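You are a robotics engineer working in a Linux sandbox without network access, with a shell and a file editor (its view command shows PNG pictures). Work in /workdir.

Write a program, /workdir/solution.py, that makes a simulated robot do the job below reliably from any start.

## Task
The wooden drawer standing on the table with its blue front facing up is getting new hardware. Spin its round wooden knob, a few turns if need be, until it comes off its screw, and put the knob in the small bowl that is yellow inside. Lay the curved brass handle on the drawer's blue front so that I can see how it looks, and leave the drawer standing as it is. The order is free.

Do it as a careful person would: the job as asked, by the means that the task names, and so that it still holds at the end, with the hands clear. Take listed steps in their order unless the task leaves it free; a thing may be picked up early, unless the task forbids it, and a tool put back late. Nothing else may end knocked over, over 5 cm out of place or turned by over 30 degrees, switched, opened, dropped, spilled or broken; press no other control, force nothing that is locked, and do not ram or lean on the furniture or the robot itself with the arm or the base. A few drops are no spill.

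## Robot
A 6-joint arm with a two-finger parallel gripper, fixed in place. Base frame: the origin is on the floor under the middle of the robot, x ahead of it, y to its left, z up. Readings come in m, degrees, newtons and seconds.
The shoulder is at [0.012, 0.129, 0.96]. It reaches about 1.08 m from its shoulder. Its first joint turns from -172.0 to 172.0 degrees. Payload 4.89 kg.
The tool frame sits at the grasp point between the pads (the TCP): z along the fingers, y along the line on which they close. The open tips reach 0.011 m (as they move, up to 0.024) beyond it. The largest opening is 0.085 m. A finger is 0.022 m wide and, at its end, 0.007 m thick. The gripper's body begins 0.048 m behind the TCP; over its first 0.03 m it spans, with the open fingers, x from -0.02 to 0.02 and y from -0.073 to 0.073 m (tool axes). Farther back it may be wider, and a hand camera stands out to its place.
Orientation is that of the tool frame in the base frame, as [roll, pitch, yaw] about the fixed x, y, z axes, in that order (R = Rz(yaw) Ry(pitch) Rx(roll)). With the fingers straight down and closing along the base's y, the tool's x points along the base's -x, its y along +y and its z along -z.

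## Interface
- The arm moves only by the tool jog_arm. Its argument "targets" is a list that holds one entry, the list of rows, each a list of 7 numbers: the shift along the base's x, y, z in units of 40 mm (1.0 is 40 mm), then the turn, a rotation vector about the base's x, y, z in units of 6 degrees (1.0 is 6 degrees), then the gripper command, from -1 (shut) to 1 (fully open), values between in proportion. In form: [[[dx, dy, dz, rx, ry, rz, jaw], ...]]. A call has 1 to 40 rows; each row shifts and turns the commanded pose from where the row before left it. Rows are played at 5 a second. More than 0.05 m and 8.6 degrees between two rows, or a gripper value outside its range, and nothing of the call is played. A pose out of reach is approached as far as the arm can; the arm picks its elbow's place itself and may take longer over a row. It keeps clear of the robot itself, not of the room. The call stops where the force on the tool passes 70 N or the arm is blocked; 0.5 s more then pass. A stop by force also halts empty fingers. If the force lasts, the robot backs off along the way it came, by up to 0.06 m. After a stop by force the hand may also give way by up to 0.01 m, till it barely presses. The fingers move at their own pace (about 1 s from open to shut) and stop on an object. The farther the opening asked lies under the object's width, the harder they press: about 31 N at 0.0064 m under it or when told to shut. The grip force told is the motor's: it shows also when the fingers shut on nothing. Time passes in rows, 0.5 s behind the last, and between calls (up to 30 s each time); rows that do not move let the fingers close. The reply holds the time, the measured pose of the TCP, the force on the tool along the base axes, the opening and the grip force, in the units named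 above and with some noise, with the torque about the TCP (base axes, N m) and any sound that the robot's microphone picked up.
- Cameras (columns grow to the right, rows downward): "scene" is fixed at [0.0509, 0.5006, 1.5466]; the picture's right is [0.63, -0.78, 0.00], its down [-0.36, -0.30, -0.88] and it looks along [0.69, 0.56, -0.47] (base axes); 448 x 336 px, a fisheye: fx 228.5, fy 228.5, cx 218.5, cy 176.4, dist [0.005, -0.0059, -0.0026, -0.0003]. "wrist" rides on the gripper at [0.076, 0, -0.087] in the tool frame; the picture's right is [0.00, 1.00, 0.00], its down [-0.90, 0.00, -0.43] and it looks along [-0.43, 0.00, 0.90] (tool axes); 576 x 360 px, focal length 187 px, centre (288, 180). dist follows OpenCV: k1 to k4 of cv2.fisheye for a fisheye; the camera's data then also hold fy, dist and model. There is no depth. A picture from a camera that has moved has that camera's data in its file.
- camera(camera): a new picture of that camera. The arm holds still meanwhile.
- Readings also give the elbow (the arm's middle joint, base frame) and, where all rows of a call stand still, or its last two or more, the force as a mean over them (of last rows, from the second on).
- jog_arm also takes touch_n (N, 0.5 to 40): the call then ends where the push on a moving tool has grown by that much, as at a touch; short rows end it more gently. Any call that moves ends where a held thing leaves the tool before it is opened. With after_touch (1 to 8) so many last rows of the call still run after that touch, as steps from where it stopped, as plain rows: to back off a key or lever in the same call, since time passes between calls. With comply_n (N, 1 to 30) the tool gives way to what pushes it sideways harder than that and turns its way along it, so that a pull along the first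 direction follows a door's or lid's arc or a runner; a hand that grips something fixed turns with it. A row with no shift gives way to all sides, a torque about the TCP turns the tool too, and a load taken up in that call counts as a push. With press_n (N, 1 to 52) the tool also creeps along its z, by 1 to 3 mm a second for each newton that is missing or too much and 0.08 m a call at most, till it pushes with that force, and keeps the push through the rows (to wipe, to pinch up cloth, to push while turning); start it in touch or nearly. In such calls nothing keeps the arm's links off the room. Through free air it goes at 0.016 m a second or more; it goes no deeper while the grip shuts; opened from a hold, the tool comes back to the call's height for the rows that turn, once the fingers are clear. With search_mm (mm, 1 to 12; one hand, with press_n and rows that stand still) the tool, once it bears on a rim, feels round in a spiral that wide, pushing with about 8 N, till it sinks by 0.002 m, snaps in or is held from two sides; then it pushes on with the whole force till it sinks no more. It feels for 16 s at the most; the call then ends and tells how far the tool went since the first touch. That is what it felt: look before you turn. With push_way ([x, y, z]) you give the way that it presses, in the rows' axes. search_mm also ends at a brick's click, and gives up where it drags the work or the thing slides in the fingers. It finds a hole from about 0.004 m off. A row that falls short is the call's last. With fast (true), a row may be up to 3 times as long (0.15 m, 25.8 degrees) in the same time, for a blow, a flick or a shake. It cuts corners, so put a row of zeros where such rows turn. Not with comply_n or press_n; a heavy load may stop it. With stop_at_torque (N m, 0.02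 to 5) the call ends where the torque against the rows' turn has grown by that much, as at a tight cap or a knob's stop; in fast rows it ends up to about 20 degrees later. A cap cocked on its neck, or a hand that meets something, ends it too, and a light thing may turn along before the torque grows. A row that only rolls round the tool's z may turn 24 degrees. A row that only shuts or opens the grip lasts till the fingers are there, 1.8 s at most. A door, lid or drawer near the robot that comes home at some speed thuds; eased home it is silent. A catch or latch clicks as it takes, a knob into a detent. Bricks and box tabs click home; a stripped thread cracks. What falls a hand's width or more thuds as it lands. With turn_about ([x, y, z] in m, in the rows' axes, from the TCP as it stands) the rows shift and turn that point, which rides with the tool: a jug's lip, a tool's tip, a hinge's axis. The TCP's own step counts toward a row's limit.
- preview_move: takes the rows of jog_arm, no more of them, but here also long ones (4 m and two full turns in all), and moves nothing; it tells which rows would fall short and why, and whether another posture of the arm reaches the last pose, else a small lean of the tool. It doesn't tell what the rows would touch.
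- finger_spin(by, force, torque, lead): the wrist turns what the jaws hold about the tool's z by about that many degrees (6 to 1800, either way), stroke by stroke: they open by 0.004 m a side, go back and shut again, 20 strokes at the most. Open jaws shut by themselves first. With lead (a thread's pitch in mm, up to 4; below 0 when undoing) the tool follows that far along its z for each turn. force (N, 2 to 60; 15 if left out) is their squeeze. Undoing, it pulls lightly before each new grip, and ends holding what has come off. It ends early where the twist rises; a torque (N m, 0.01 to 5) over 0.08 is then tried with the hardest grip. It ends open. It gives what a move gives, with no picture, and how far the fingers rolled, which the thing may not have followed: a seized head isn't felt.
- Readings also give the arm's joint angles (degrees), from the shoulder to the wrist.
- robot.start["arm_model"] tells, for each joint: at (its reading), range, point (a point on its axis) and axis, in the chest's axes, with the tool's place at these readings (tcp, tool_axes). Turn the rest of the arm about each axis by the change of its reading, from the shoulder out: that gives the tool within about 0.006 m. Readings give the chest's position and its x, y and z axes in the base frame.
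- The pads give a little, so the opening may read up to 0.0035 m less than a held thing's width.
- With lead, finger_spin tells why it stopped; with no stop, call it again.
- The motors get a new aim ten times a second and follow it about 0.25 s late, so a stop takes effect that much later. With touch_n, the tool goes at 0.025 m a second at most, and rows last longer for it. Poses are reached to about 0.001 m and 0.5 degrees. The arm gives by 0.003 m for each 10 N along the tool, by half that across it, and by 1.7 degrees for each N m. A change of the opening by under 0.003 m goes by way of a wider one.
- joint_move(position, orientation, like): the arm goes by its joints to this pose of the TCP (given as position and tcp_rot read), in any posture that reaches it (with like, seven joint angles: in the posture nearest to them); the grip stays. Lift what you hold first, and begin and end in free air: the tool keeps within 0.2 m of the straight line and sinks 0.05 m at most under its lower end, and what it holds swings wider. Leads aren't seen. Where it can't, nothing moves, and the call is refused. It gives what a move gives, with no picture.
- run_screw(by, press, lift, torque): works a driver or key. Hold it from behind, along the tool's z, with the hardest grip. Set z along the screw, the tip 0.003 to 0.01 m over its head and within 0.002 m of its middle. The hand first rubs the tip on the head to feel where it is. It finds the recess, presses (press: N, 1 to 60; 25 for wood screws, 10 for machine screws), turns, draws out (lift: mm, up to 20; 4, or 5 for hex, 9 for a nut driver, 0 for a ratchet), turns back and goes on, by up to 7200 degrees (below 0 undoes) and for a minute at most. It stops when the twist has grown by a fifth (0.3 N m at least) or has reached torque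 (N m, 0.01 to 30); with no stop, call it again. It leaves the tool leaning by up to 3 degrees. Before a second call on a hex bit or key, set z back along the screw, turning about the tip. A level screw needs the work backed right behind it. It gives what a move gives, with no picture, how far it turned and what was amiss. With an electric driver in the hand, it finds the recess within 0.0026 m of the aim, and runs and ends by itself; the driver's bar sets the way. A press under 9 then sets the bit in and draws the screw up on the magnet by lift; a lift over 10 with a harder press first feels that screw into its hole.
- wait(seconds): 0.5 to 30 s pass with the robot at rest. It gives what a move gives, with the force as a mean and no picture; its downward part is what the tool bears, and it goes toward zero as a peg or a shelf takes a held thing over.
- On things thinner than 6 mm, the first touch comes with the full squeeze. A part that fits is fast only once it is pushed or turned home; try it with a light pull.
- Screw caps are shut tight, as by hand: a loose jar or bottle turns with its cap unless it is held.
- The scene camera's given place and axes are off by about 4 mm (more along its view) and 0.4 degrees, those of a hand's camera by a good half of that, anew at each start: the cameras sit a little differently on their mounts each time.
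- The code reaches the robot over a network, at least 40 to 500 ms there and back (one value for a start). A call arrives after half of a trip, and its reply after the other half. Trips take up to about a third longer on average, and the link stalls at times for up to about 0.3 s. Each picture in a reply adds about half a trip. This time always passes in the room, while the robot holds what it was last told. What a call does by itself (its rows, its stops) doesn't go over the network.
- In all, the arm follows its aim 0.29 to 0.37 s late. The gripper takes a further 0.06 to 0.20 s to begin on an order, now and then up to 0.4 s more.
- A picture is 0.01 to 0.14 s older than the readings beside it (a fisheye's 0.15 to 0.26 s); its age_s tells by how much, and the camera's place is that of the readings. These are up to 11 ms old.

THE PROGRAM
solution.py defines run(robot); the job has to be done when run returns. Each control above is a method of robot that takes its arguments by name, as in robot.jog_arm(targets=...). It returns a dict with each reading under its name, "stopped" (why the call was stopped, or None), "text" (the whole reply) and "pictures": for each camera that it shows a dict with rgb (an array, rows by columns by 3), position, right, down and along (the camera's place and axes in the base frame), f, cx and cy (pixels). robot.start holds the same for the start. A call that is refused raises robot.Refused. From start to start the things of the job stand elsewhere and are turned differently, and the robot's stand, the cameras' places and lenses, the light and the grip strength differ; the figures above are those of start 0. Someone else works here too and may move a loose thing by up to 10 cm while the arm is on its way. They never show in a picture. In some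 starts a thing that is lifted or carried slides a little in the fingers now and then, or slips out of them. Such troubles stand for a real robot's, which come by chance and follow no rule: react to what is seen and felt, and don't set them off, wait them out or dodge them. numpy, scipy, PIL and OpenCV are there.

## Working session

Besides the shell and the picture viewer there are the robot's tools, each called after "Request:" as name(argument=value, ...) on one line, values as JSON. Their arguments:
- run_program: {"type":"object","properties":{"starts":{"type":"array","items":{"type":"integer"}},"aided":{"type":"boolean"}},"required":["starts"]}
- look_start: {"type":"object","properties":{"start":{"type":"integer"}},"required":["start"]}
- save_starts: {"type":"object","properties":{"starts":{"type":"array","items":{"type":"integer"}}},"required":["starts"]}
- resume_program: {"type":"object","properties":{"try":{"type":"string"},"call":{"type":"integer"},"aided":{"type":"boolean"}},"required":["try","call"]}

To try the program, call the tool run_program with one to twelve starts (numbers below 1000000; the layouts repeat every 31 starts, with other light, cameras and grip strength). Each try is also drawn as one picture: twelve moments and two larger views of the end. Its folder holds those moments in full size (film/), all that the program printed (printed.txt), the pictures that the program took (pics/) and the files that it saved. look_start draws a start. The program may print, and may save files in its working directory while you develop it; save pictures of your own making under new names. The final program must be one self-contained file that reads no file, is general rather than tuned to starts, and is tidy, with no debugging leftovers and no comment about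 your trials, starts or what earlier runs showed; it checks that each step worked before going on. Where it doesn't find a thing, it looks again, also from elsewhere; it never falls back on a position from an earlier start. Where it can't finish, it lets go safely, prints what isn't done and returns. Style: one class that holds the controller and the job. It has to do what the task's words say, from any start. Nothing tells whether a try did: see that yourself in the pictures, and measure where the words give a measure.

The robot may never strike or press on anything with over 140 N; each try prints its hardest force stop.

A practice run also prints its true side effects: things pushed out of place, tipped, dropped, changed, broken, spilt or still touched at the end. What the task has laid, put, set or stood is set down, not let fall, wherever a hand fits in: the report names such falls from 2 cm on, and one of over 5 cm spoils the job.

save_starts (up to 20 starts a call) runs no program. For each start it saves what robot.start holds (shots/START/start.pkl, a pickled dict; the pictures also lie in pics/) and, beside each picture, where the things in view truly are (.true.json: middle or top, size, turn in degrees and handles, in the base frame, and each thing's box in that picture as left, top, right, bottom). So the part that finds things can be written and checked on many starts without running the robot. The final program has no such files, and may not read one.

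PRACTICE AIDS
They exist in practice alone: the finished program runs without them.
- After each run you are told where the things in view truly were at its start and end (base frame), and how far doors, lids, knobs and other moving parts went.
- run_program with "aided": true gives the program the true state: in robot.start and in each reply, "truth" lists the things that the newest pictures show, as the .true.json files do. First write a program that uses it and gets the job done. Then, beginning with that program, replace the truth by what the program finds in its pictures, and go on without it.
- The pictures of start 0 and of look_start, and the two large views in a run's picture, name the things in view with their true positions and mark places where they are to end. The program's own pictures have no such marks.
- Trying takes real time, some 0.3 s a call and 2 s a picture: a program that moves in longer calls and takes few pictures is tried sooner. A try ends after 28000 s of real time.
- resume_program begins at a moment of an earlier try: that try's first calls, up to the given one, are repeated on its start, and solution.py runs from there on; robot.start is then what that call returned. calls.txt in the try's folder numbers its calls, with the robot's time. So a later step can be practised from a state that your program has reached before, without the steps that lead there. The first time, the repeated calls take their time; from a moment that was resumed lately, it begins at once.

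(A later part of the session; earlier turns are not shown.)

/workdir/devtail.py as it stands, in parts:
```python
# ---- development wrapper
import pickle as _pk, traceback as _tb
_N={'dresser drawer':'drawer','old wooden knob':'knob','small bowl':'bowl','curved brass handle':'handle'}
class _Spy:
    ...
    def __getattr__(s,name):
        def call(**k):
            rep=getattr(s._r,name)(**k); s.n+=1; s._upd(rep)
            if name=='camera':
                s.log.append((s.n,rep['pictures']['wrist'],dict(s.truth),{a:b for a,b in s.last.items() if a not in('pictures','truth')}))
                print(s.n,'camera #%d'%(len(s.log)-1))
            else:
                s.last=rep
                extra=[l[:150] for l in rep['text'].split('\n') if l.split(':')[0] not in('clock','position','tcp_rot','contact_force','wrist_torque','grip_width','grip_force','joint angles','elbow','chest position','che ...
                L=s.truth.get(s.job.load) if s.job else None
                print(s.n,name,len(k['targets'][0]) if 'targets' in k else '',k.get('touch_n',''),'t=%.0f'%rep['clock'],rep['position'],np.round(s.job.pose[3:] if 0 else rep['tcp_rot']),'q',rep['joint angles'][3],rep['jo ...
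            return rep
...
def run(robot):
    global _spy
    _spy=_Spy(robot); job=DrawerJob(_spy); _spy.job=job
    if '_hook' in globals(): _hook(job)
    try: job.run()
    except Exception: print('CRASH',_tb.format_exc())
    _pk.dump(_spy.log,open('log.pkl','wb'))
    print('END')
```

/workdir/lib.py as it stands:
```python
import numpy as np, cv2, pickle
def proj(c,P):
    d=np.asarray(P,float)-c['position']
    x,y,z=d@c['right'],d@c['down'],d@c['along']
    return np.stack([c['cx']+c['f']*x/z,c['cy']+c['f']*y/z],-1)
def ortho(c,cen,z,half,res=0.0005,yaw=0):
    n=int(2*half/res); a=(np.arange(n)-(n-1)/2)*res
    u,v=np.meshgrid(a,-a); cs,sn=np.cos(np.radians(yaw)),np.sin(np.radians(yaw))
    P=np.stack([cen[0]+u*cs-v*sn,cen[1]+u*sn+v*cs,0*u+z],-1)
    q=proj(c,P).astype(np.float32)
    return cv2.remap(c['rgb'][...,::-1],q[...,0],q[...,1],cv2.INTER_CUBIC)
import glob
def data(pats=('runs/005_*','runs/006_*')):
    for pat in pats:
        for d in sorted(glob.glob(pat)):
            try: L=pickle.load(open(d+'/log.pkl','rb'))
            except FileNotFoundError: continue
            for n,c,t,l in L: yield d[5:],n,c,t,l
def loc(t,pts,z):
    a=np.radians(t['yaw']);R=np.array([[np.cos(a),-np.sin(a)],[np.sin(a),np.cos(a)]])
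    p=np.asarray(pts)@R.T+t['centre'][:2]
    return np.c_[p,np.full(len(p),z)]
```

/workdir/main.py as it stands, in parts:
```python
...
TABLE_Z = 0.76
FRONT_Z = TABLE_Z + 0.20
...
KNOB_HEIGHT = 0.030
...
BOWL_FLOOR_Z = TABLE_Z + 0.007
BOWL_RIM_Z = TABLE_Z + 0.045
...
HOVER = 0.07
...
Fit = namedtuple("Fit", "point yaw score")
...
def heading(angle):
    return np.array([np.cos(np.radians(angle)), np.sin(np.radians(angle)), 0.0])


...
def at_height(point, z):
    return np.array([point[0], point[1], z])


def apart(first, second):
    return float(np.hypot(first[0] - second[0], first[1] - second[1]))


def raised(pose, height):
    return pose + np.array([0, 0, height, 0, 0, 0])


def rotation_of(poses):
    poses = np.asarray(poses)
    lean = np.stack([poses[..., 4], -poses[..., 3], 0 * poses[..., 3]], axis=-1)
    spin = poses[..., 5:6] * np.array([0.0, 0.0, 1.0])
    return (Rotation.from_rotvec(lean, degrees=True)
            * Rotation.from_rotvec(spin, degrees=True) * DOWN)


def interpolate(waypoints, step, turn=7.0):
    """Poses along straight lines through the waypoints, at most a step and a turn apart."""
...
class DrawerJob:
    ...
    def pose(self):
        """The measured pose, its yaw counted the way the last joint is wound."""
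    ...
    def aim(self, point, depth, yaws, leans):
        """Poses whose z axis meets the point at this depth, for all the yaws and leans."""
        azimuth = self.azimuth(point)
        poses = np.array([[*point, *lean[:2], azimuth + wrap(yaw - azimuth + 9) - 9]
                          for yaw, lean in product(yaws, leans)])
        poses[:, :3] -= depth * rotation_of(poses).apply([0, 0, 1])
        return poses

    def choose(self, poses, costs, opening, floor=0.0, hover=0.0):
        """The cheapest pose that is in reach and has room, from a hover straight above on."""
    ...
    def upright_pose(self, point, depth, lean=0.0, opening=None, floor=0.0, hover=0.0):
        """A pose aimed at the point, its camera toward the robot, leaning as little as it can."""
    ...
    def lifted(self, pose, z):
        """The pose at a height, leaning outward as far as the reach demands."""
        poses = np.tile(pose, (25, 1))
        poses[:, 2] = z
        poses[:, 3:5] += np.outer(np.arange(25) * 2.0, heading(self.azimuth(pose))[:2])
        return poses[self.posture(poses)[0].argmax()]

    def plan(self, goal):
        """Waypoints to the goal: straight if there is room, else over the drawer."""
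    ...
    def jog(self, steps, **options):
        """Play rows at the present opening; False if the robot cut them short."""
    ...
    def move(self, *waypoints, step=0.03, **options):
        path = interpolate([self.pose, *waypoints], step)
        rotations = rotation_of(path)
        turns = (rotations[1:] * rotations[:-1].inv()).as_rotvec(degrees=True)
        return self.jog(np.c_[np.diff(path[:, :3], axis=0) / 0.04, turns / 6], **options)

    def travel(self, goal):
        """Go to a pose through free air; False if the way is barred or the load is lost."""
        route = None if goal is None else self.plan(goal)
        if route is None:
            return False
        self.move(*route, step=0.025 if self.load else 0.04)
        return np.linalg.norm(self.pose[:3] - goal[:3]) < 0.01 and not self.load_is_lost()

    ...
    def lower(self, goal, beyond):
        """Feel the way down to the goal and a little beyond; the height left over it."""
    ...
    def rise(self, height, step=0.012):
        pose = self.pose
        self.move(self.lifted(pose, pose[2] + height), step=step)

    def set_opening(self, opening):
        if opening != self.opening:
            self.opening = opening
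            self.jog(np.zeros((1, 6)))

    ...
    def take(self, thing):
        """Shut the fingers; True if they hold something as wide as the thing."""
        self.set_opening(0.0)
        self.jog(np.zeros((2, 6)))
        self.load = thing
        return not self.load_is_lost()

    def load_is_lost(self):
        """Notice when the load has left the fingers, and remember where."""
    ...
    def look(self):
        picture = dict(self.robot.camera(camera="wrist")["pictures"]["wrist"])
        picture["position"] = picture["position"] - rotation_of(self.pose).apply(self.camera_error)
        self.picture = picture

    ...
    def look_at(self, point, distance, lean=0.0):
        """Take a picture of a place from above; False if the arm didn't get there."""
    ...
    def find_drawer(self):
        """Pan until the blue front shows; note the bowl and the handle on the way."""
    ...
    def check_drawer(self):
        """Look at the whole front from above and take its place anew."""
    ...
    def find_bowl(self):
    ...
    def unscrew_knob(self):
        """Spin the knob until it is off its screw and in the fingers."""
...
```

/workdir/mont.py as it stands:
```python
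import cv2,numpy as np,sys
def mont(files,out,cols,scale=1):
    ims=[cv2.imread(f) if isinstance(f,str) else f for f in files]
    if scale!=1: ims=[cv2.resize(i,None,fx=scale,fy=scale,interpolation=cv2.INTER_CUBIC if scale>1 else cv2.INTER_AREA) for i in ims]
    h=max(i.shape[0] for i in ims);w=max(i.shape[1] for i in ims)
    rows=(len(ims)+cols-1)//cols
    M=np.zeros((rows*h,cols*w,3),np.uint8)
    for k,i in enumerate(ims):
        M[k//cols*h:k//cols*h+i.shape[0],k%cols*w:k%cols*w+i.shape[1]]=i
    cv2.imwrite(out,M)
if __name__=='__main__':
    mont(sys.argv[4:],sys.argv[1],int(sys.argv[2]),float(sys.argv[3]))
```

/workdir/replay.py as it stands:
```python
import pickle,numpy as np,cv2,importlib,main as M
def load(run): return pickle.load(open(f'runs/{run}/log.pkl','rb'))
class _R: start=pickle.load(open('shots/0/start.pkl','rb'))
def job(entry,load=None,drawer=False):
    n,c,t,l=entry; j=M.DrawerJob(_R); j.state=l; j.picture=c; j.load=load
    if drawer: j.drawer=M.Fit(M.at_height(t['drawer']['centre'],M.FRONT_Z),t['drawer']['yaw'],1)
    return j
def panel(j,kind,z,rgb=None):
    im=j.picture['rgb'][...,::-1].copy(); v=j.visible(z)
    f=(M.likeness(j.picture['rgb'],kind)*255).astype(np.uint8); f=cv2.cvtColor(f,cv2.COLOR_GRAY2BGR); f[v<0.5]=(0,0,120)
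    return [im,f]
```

```bash
cd /workdir && sed -n 14,36p runs/008_start19/printed.txt | cut -c1-330; grep -H "TRUTH\|not in the" runs/008_*/printed.txt | grep -v "0.9[78][0-9]\] -> \[[0-9., ]*0.98" | cut -c1-200; cat runs/008_start19/calls.txt | head -30
```

```text
   fit knob [0.5856 0.5777 0.982 ] 0.0 score 0.86 ('err', array([-0.4, -4.3]), -44.0)
9 jog_arm 1  t=18 [0.5852, 0.5787, 1.0401] [180.  -0. 128.] q 49.5 89.8 F [0.1, 0.0, 0.2] w 0.0608 0.0  
10 jog_arm 1  t=20 [0.5845, 0.5793, 1.0221] [-180.   -0.  128.] q 51.1 89.9 F [-0.5, 0.2, -0.2] w 0.0608 0.1  
11 jog_arm 7 4 t=22 [0.5856, 0.5812, 0.9921] [180.  -0. 128.] q 55.0 90.4 F [-0.2, 0.3, 0.5] w 0.0608 0.1  
12 jog_arm 1  t=23 [0.5854, 0.5799, 0.9923] [180.   0. 128.] q 55.3 90.0 F [0.1, 0.5, 0.5] w 0.0608 0.1  
13 camera #4
   fit knob [0.5841 0.5812 0.982 ] 0.0 score 0.71 ('err', array([-1.9, -0.8]), -44.0)
14 finger_spin   t=98 [0.5861, 0.5815, 0.9951] [-180.   -0.    7.] q 54.6 -149.4 F [0.4, -0.3, 0.0] w 0.048 0.1 ['fingers rolled: -960.0', 'strokes: 6'] 
15 finger_spin   t=164 [0.5861, 0.5814, 0.9963] [179.  -0.   7.] q 53.8 -148.7 F [-0.6, 0.1, -0.6] w 0.048 0.1 ['fingers rolled: -720.0', 'strokes: 5'] 
   TRUTH knob [0.586, 0.581, 0.979] -> [0.586, 0.582, 0.984] 15.0 2
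16 finger_spin   t=214 [0.5858, 0.5825, 1.003] [179.  -1.   7.] q 53.0 -148.8 F [0.1, -0.6, -0.2] w 0.0322 27.8 ['fingers rolled: -540.0', 'strokes: 4', 'stopped: it has come off its thread and is still held'] 
17 jog_arm 1  t=215 [0.5859, 0.5824, 1.003] [179.  -1.   7.] q 53.0 -148.8 F [0.7, 0.6, -0.4] w 0.0322 27.8  
18 jog_arm 2  t=216 [0.5858, 0.5824, 1.003] [179.  -1.   7.] q 53.0 -148.8 F [0.3, -0.5, -0.7] w 0.0322 27.2  
19 jog_arm 6  t=218 [0.5854, 0.5814, 1.0378] [179.  -0.   7.] q 48.6 -148.8 F [-0.7, -0.1, 0.2] w 0.0322 27.4  ('LOAD', array([  1.,  -0., -19.]), 2)
20 jog_arm 38  t=223 [0.4412, 0.7314, 1.0457] [-178.    6.  -88.] q 45.0 -39.0 F [0.1, 0.0, 1.1] w 0.0002 17.1 ['heard: thud', 'stopped in row 24: the held thing left the tool; the commanded pose is now the measured one'] ('LOAD', array([-517.,  124., -755.]), 135)
21 jog_arm 13  t=227 [0.2107, 0.9151, 0.9728] [180.  14. -98.] q 26.8 -9.8 F [0.0, 0.5, 0.0] w 0.0002 17.0 ['heard: thud, thud, thud'] ('LOAD', array([ 199.,   75., -959.]), 64)
The knob is not in the fingers.
22 jog_arm 1  t=229 [0.2109, 0.9152, 0.9733] [180.  14. -98.] q 26.9 -9.8 F [-0.4, 0.4, 0.2] w 0.0854 0.1  
23 jog_arm 24  t=235 [0.8394, 0.3146, 1.0566] [-180.    8. -158.] q 40.2 -9.0 F [-0.1, -0.2, 0.2] w 0.0854 0.1  
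24 camera #5
   fit handle [0.8779 0.3248 0.7648] 318.0 score 0.75 ('err', array([-0.1, -2.2]), -41.0)
25 jog_arm 1  t=237 [0.8392, 0.3144, 1.0565] [-180.    8. -158.] q 40.3 -9.1 F [-0.4, 1.1, 0.2] w 0.0699 0.2  
26 jog_arm 10  t=240 [0.8898, 0.3362, 0.8543] [-180.    0.  138.] q 25.1 55.5 F [-0.1, -0.2, -0.5] w 0.0699 0.0  
runs/008_start17/printed.txt:   TRUTH knob [0.404, 0.953, 0.784] -> [0.395, 0.945, 0.781] -154.0 65
runs/008_start19/printed.txt:The knob is not in the fingers.
runs/008_start24/printed.txt:   TRUTH knob [0.296, 0.982, 0.784] -> [0.295, 0.974, 0.781] -168.0 64
1 3.0 s jog_arm
2 3.2 s camera
3 6.0 s jog_arm
4 6.2 s camera
5 10.1 s jog_arm
6 10.3 s camera
7 16.5 s jog_arm
8 16.7 s camera
9 18.5 s jog_arm
10 19.6 s jog_arm
11 21.9 s jog_arm
12 23.0 s jog_arm
13 23.2 s camera
14 97.8 s finger_spin
15 164.2 s finger_spin
16 213.6 s finger_spin
17 214.7 s jog_arm
18 215.9 s jog_arm
19 218.0 s jog_arm
20 223.4 s jog_arm
21 226.9 s jog_arm
22 229.2 s jog_arm
23 235.0 s jog_arm
24 235.1 s camera
25 237.1 s jog_arm
26 240.0 s jog_arm
27 240.2 s camera
28 242.2 s jog_arm
29 243.7 s jog_arm
30 245.6 s jog_arm
```

View /workdir/runs/008_start19/film.png

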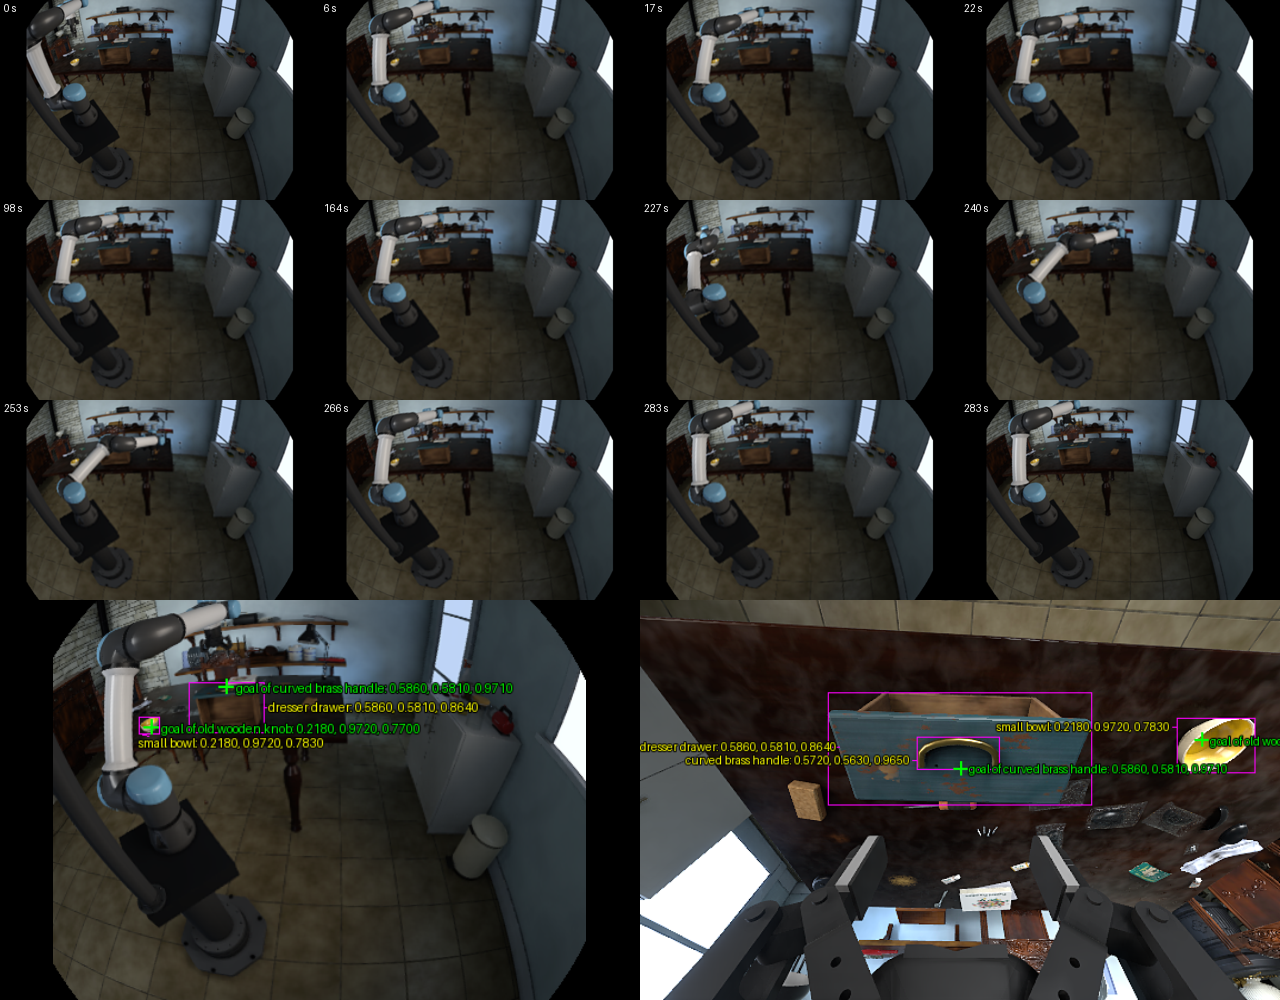

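```bash
cd /workdir && python3 - <<'E'
s=open('devtail.py').read()
s=s.replace("import pickle as _pk, traceback as _tb\n","""import pickle as _pk, traceback as _tb, builtins as _bi
_trace=[]
def _p(*a): _trace.append(' '.join(str(x) for x in a))
def print(*a): _p('PRINT',*a); _bi.print(*a)
""")
head,tail=s.split("_N={",1)
tail=tail.replace("print(","_p(").replace("_p('CRASH'","print('CRASH'").replace("_p('END')","open('trace.txt','w').write('\\n'.join(_trace)+'\\n')")
tail=tail.replace("extra=[l[:150]","extra=[l[:60]")
open('devtail.py','w').write(head+"_N={"+tail)
E
cat > hook1.py <<'E'
def _hook(job):
    def go():
        job.drawer=Fit(np.array([0.586,0.581,FRONT_Z]),-44,1); job.bowl=Fit(np.array([0.218,0.972,BOWL_RIM_Z]),0,1)
        job.knob_is_on=False; job.load='knob'; job.opening=0.0
        job.look()
        floor = at_height(job.bowl.point, BOWL_FLOOR_Z)
        goal = job.upright_pose(floor, KNOB_HEIGHT + 0.002, opening=0.045, floor=BOWL_RIM_Z, hover=HOVER)
        route=job.plan(job.lifted(goal, goal[2] + HOVER + 0.01))
        _p(np.round(route,3))
        path=interpolate([job.pose,*route],0.025)
        for i in range(3,len(path),3):
            ok=job.move(path[i],step=0.025); job.look()
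            if not ok: break
        for i in range(3): job.jog(np.zeros((1,6)))
    job.run=go
E
cat main.py devtail.py hook1.py > solution.py
```

```text
(no output)
```

Request:
resume_program(try="008_start19", call=19, aided=true)

```text
start 19: the program ran to its end; ended at 233 s after 18 calls; force stops 0; side effects: old wooden knob was let fall 4 cm into its place; picture: runs/009_start19/film.png
truly, at the start (base frame, m): dresser drawer middle [0.586, 0.582, 0.864], turned -44.0 degrees; old wooden knob middle [0.586, 0.582, 0.975], turned -44.0 degrees; small bowl middle [0.218, 0.972, 0.783], turned -109.0 degrees; curved brass handle middle [0.878, 0.327, 0.765], turned -41.0 degrees
truly, at the end (base frame, m): dresser drawer middle [0.586, 0.581, 0.864], turned -44.0 degrees; old wooden knob middle [0.385, 0.743, 0.773], turned 14.0 degrees; small bowl middle [0.218, 0.972, 0.783], turned -109.0 degrees; empty sleeve middle [0.522, 0.906, 0.761], its own corners [[0.557, 0.824, 0.762], [0.611, 0.901, 0.763], [0.488, 0.986, 0.761], [0.435, 0.911, 0.763]], 100% lying open; cross screwdriver middle [0.778, 0.707, 0.775], turned -35.0 degrees; machine screw middle [0.727, 0.896, 0.763], turned 25.0 degrees; machine screw middle [0.751, 0.873, 0.763], turned 53.0 degrees; wrapped cup pull middle [0.443, 1.074, 0.772], turned 145.0 degrees
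```

```bash
cd /workdir && cut -c1-300 runs/009_start19/trace.txt; python3 mont.py v/a.png 3 0.8 runs/009_start19/pics/*wrist.png; ls runs/009_start19/pics/
```

```text
1 camera #0
[[  0.475   0.696   1.045   1.284   4.818 187.197]
 [  0.438   0.734   1.045   1.513   6.668  80.768]
 [  0.216   0.962   0.877   2.888  17.767  80.768]]
2 jog_arm 3  t=220 [0.5379, 0.6302, 1.0415] [-179.   -1.    7.] q 48.8 -144.2 F [-0.1, 0.2, -0.3] w 0.0326 28.2  ('LOAD', array([  0.,   1., -19.]), 1)
3 camera #1
4 jog_arm 3  t=222 [0.4911, 0.68, 1.0427] [-176.   -2.    7.] q 47.6 -139.6 F [1.3, 1.2, 0.8] w 0.0326 28.2  ('LOAD', array([  1.,   1., -19.]), 3)
5 camera #2
6 jog_arm 2  t=223 [0.4708, 0.6995, 1.0459] [-175.   -1.   -6.] q 47.2 -124.6 F [-0.3, 0.6, 0.1] w 0.0326 27.9  ('LOAD', array([  0.,   1., -18.]), 5)
7 camera #3
8 jog_arm 3  t=225 [0.4635, 0.7078, 1.0454] [-174.    1.  -26.] q 46.3 -103.6 F [0.6, -0.1, -0.3] w 0.0326 28.0  ('LOAD', array([  1.,   1., -18.]), 5)
9 camera #4
10 jog_arm 3  t=227 [0.4555, 0.7151, 1.0446] [-175.    4.  -46.] q 46.0 -83.0 F [-0.2, 0.7, -0.3] w 0.0326 27.9  ('LOAD', array([  1.,   2., -19.]), 6)
11 camera #5
12 jog_arm 3  t=228 [0.4504, 0.7224, 1.0453] [-176.    5.  -66.] q 45.2 -62.4 F [-0.7, 0.1, 0.5] w 0.0055 0.7 ['heard: thud'] ('LOAD', array([ -44.,   22., -239.]), 75)
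13 camera #6
14 jog_arm 3  t=230 [0.4502, 0.7225, 1.0452] [-176.    5.  -66.] q 45.3 -62.0 F [0.1, 0.0, 0.3] w 0.0 17.5 ['stopped in row 1: the held thing left the tool; the commande'] ('LOAD', array([ -65.,   20., -271.]), 64)
15 camera #7
16 jog_arm 1  t=231 [0.4502, 0.7224, 1.0451] [-176.    5.  -66.] q 45.2 -62.3 F [0.1, 0.0, -0.6] w 0.0 17.4  ('LOAD', array([ -65.,   21., -272.]), 64)
17 jog_arm 1  t=232 [0.4503, 0.7224, 1.0451] [-176.    5.  -66.] q 45.2 -62.3 F [0.1, 0.5, -0.6] w 0.0 17.1  ('LOAD', array([ -65.,   21., -272.]), 64)
18 jog_arm 1  t=233 [0.4503, 0.7224, 1.0451] [-176.    5.  -66.] q 45.2 -62.3 F [-0.1, 0.4, 0.0] w 0.0 17.9  ('LOAD', array([ -65.,   21., -272.]), 64)
027_wrist.json
027_wrist.png
029_wrist.json
029_wrist.png
031_wrist.json
031_wrist.png
033_wrist.json
033_wrist.png
036_wrist.json
036_wrist.png
038_wrist.json
038_wrist.png
040_wrist.json
040_wrist.png
042_wrist.json
042_wrist.png
```

View /workdir/v/a.png

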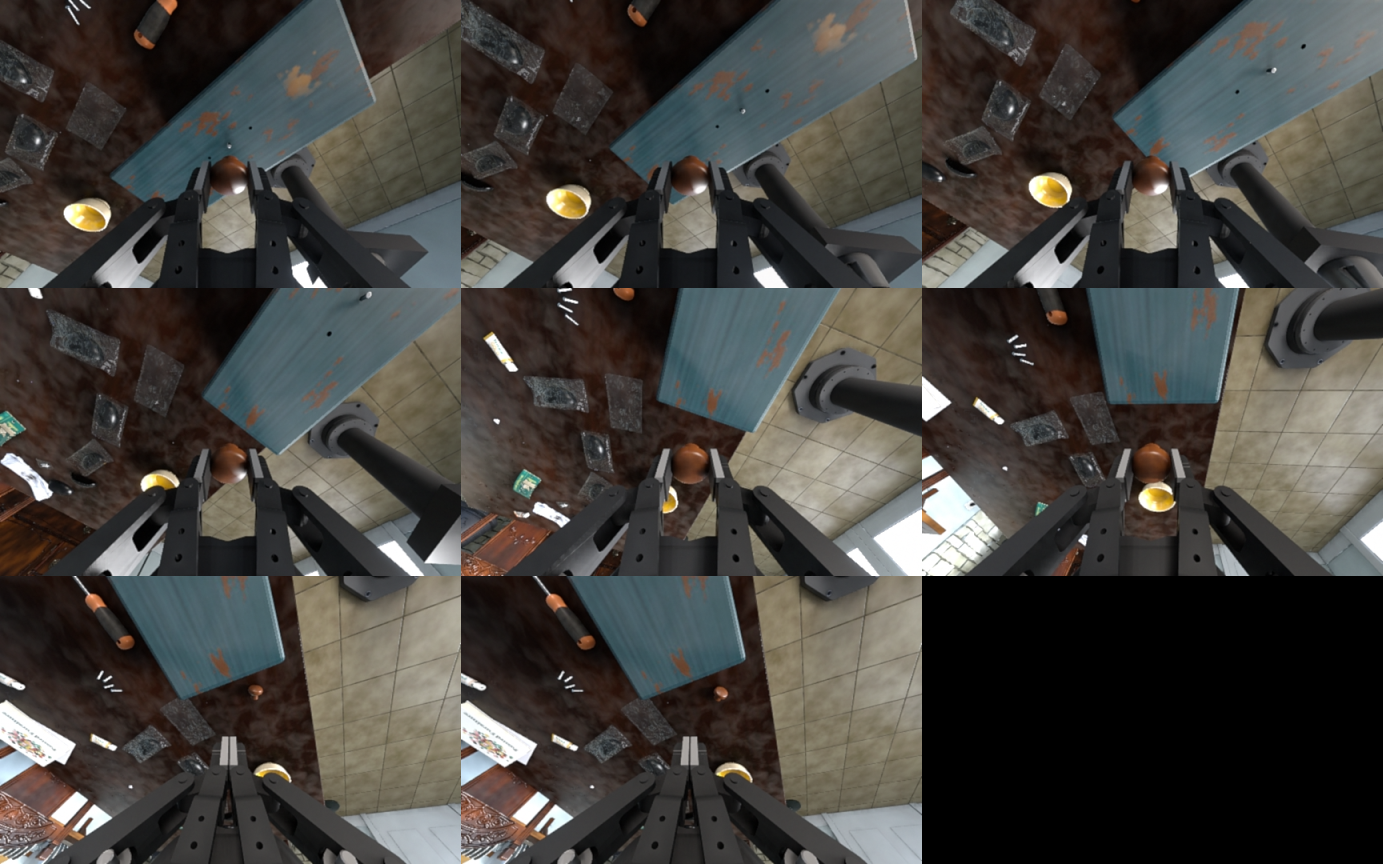

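```bash
cd /workdir && python3 - <<'E'
from replay import *
L=load('009_start19')
print(L[-1][2]['knob'])
print(L[-1][3]['text'])
from lib import *
from mont import mont
c=L[-1][1]; t=L[-1][2]['knob']
ims=[ortho(c,t['centre'],t['centre'][2],0.04,0.0002)]
for r in ('008_start17','008_start24','008_start15'):
    L=load(r)
    for n,c,t,l in L[-3:-2]+L[5:6]:
        ims.append(ortho(c,t['knob']['centre'],t['knob']['centre'][2],0.04,0.0002))
mont(ims,'v/a.png',4,0.8)
E
```

```text
{'name': 'old wooden knob', 'centre': [0.385, 0.743, 0.774], 'size': [0.033, 0.033, 0.03], 'yaw': 14.0, 'tilt': 64, 'foot_top_z': [0.747, 0.8]}
clock: 229.6
position: [0.4502, 0.7225, 1.0452]
tcp_rot: [-176.1, 4.8, -66.1]
contact_force: [0.1, 0.0, 0.3]
wrist_torque: [0.02, 0.0, 0.01]
grip_width: 0.0
grip_force: 17.5
joint angles: [51.5, 43.6, 0.0, 45.3, 94.6, 87.6, -62.0]
elbow: [0.2373, 0.2347, 1.2699]
joints allow a turn about the tool's z of: [230.0, -110.0]
chest position: [-0.0, -0.0001, 0.9599]
chest axes: [[1.0, 0.0, 0.0], [0.0, 1.0, 0.0], [0.0, 0.0, 1.0]]
stopped in row 1: the held thing left the tool; the commanded pose is now the measured one
```

View /workdir/v/a.png

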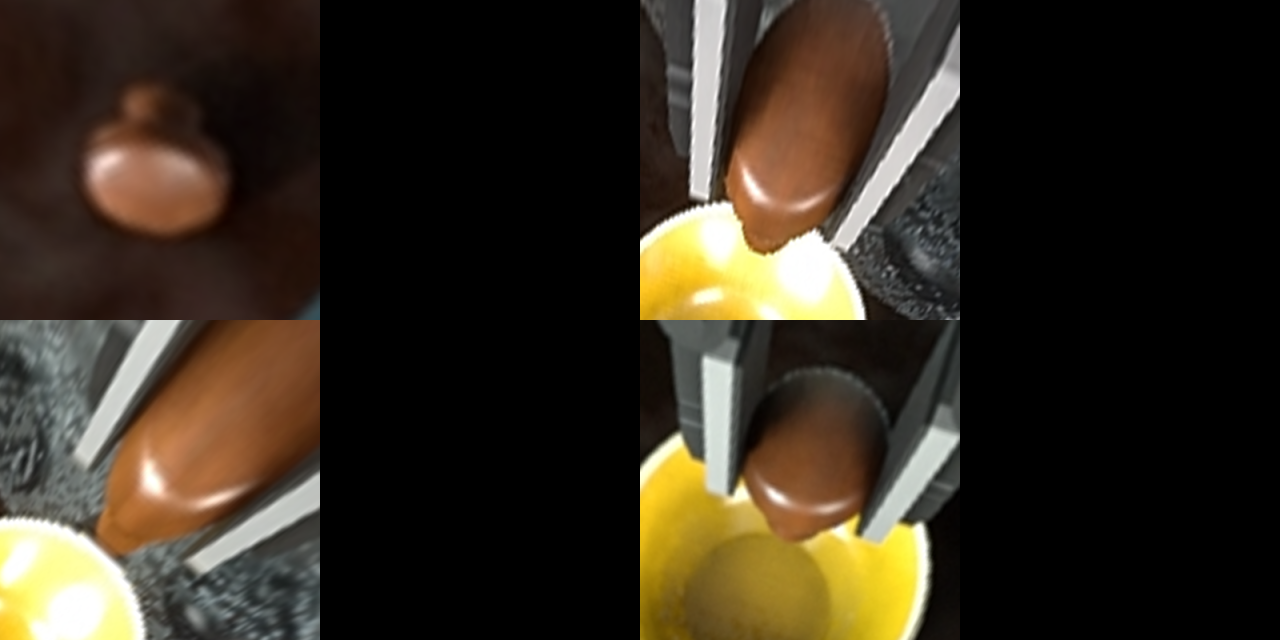

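```bash
cd /workdir && cat > hook2.py <<'E'
def _hook(job):
    def T(): return np.array(_spy.truth['knob']['centre'])
    def go():
        rng=np.random.default_rng(int(job.state['position'][0]*1e4))
        job.find_drawer()
        if job.bowl is None: job.find_bowl()
        if not job.unscrew_knob(): return
        home=job.pose
        for k in range(4):
            floor = at_height(job.bowl.point, BOWL_FLOOR_Z)
            goal = job.upright_pose(floor, KNOB_HEIGHT + 0.002, opening=0.045, floor=BOWL_RIM_Z, hover=HOVER)
            route=job.plan(job.lifted(goal, goal[2] + HOVER + 0.01))
            step=(0.025,0.01)[k%2]
            path=interpolate([job.pose,*route],step)
            s=np.r_[0,np.cumsum(np.linalg.norm(np.diff(path[:,:3],axis=0),axis=1))]
            i=np.searchsorted(s,rng.uniform(0.03,s[-1]-0.02))
            n0=max(i-8,0)
            if n0: job.move(*path[1:n0+1],step=0.05)
            P=path[n0:i+4]; R=rotation_of(P)
            rows=np.c_[np.diff(P[:,:3],axis=0)/0.04,(R[1:]*R[:-1].inv()).as_rotvec(degrees=True)/6,np.where(np.arange(n0+1,n0+len(P))>=i,0.2,-1)]
            job.state=job.robot.jog_arm(targets=[rows.tolist()]); job.load=None; job.opening=0.051
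            at=path[min(i+1,len(path)-1)][:3]
            job.state=job.robot.wait(seconds=3)
            _spy.truth['knob']=dict(centre=[0,0,0],yaw=0,tilt=0)
            job.look_at(at_height(at,TABLE_Z),0.34,8)
            if T()[2]==0: job.check_drawer()
            t=T()
            print('DROP step',step,'s %.2f'%s[i],'z %.2f'%at[2],'->z',t[2],'strayed %.3f'%apart(t,at),'radial %.2f'%apart(t,job.shoulder),'bowl %.2f'%apart(t,job.bowl.point),'tilt',_spy.truth['knob']['tilt'])
            if t[2]<0.7: return
            job.look_at(t,0.16,0)
            base=FRONT_Z if t[2]>0.9 else TABLE_Z
            for tries in range(3):
                t=T(); t0=at_height(t,base+0.016)
                leans=[a*heading(b) for a in (0,10,20,30,40) for b in range(0,360,30 if a else 360)]
                poses=job.aim(t0,0.008,np.arange(0,360,30)+rng.uniform(0,30),leans)
                g=job.choose(poses,np.linalg.norm(poses[:,3:5],axis=1)+rng.uniform(0,3,len(poses)),0.05,BOWL_RIM_Z if apart(t,job.bowl.point)<0.04 else base,0.04)
                if g is None: print('no grip'); return
                job.set_opening(0.07); job.travel(job.lifted(g,g[2]+HOVER)); job.look()
                g[:2]+=T()[:2]-t[:2]
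                job.set_opening(0.05); job.move(raised(g,0.04)); gap=job.lower(g,0.002)
                job.move(raised(job.pose,0.001))
                ok=job.take('knob'); w=job.state['grip_width']; job.rise(HOVER,0.008); job.look()
                print('  grip lean',np.round(g[3:5]),'gap %.3f'%gap,ok,w,job.state['grip_width'],np.round((T()-job.pose[:3])*1000),_spy.truth['knob']['tilt'])
                if not job.load_is_lost() and job.load: break
            else: return
            if not job.travel(home): print('lost on the way home'); return
    job.run=go
E
cat main.py devtail.py hook2.py > solution.py
```

```text
(no output)
```

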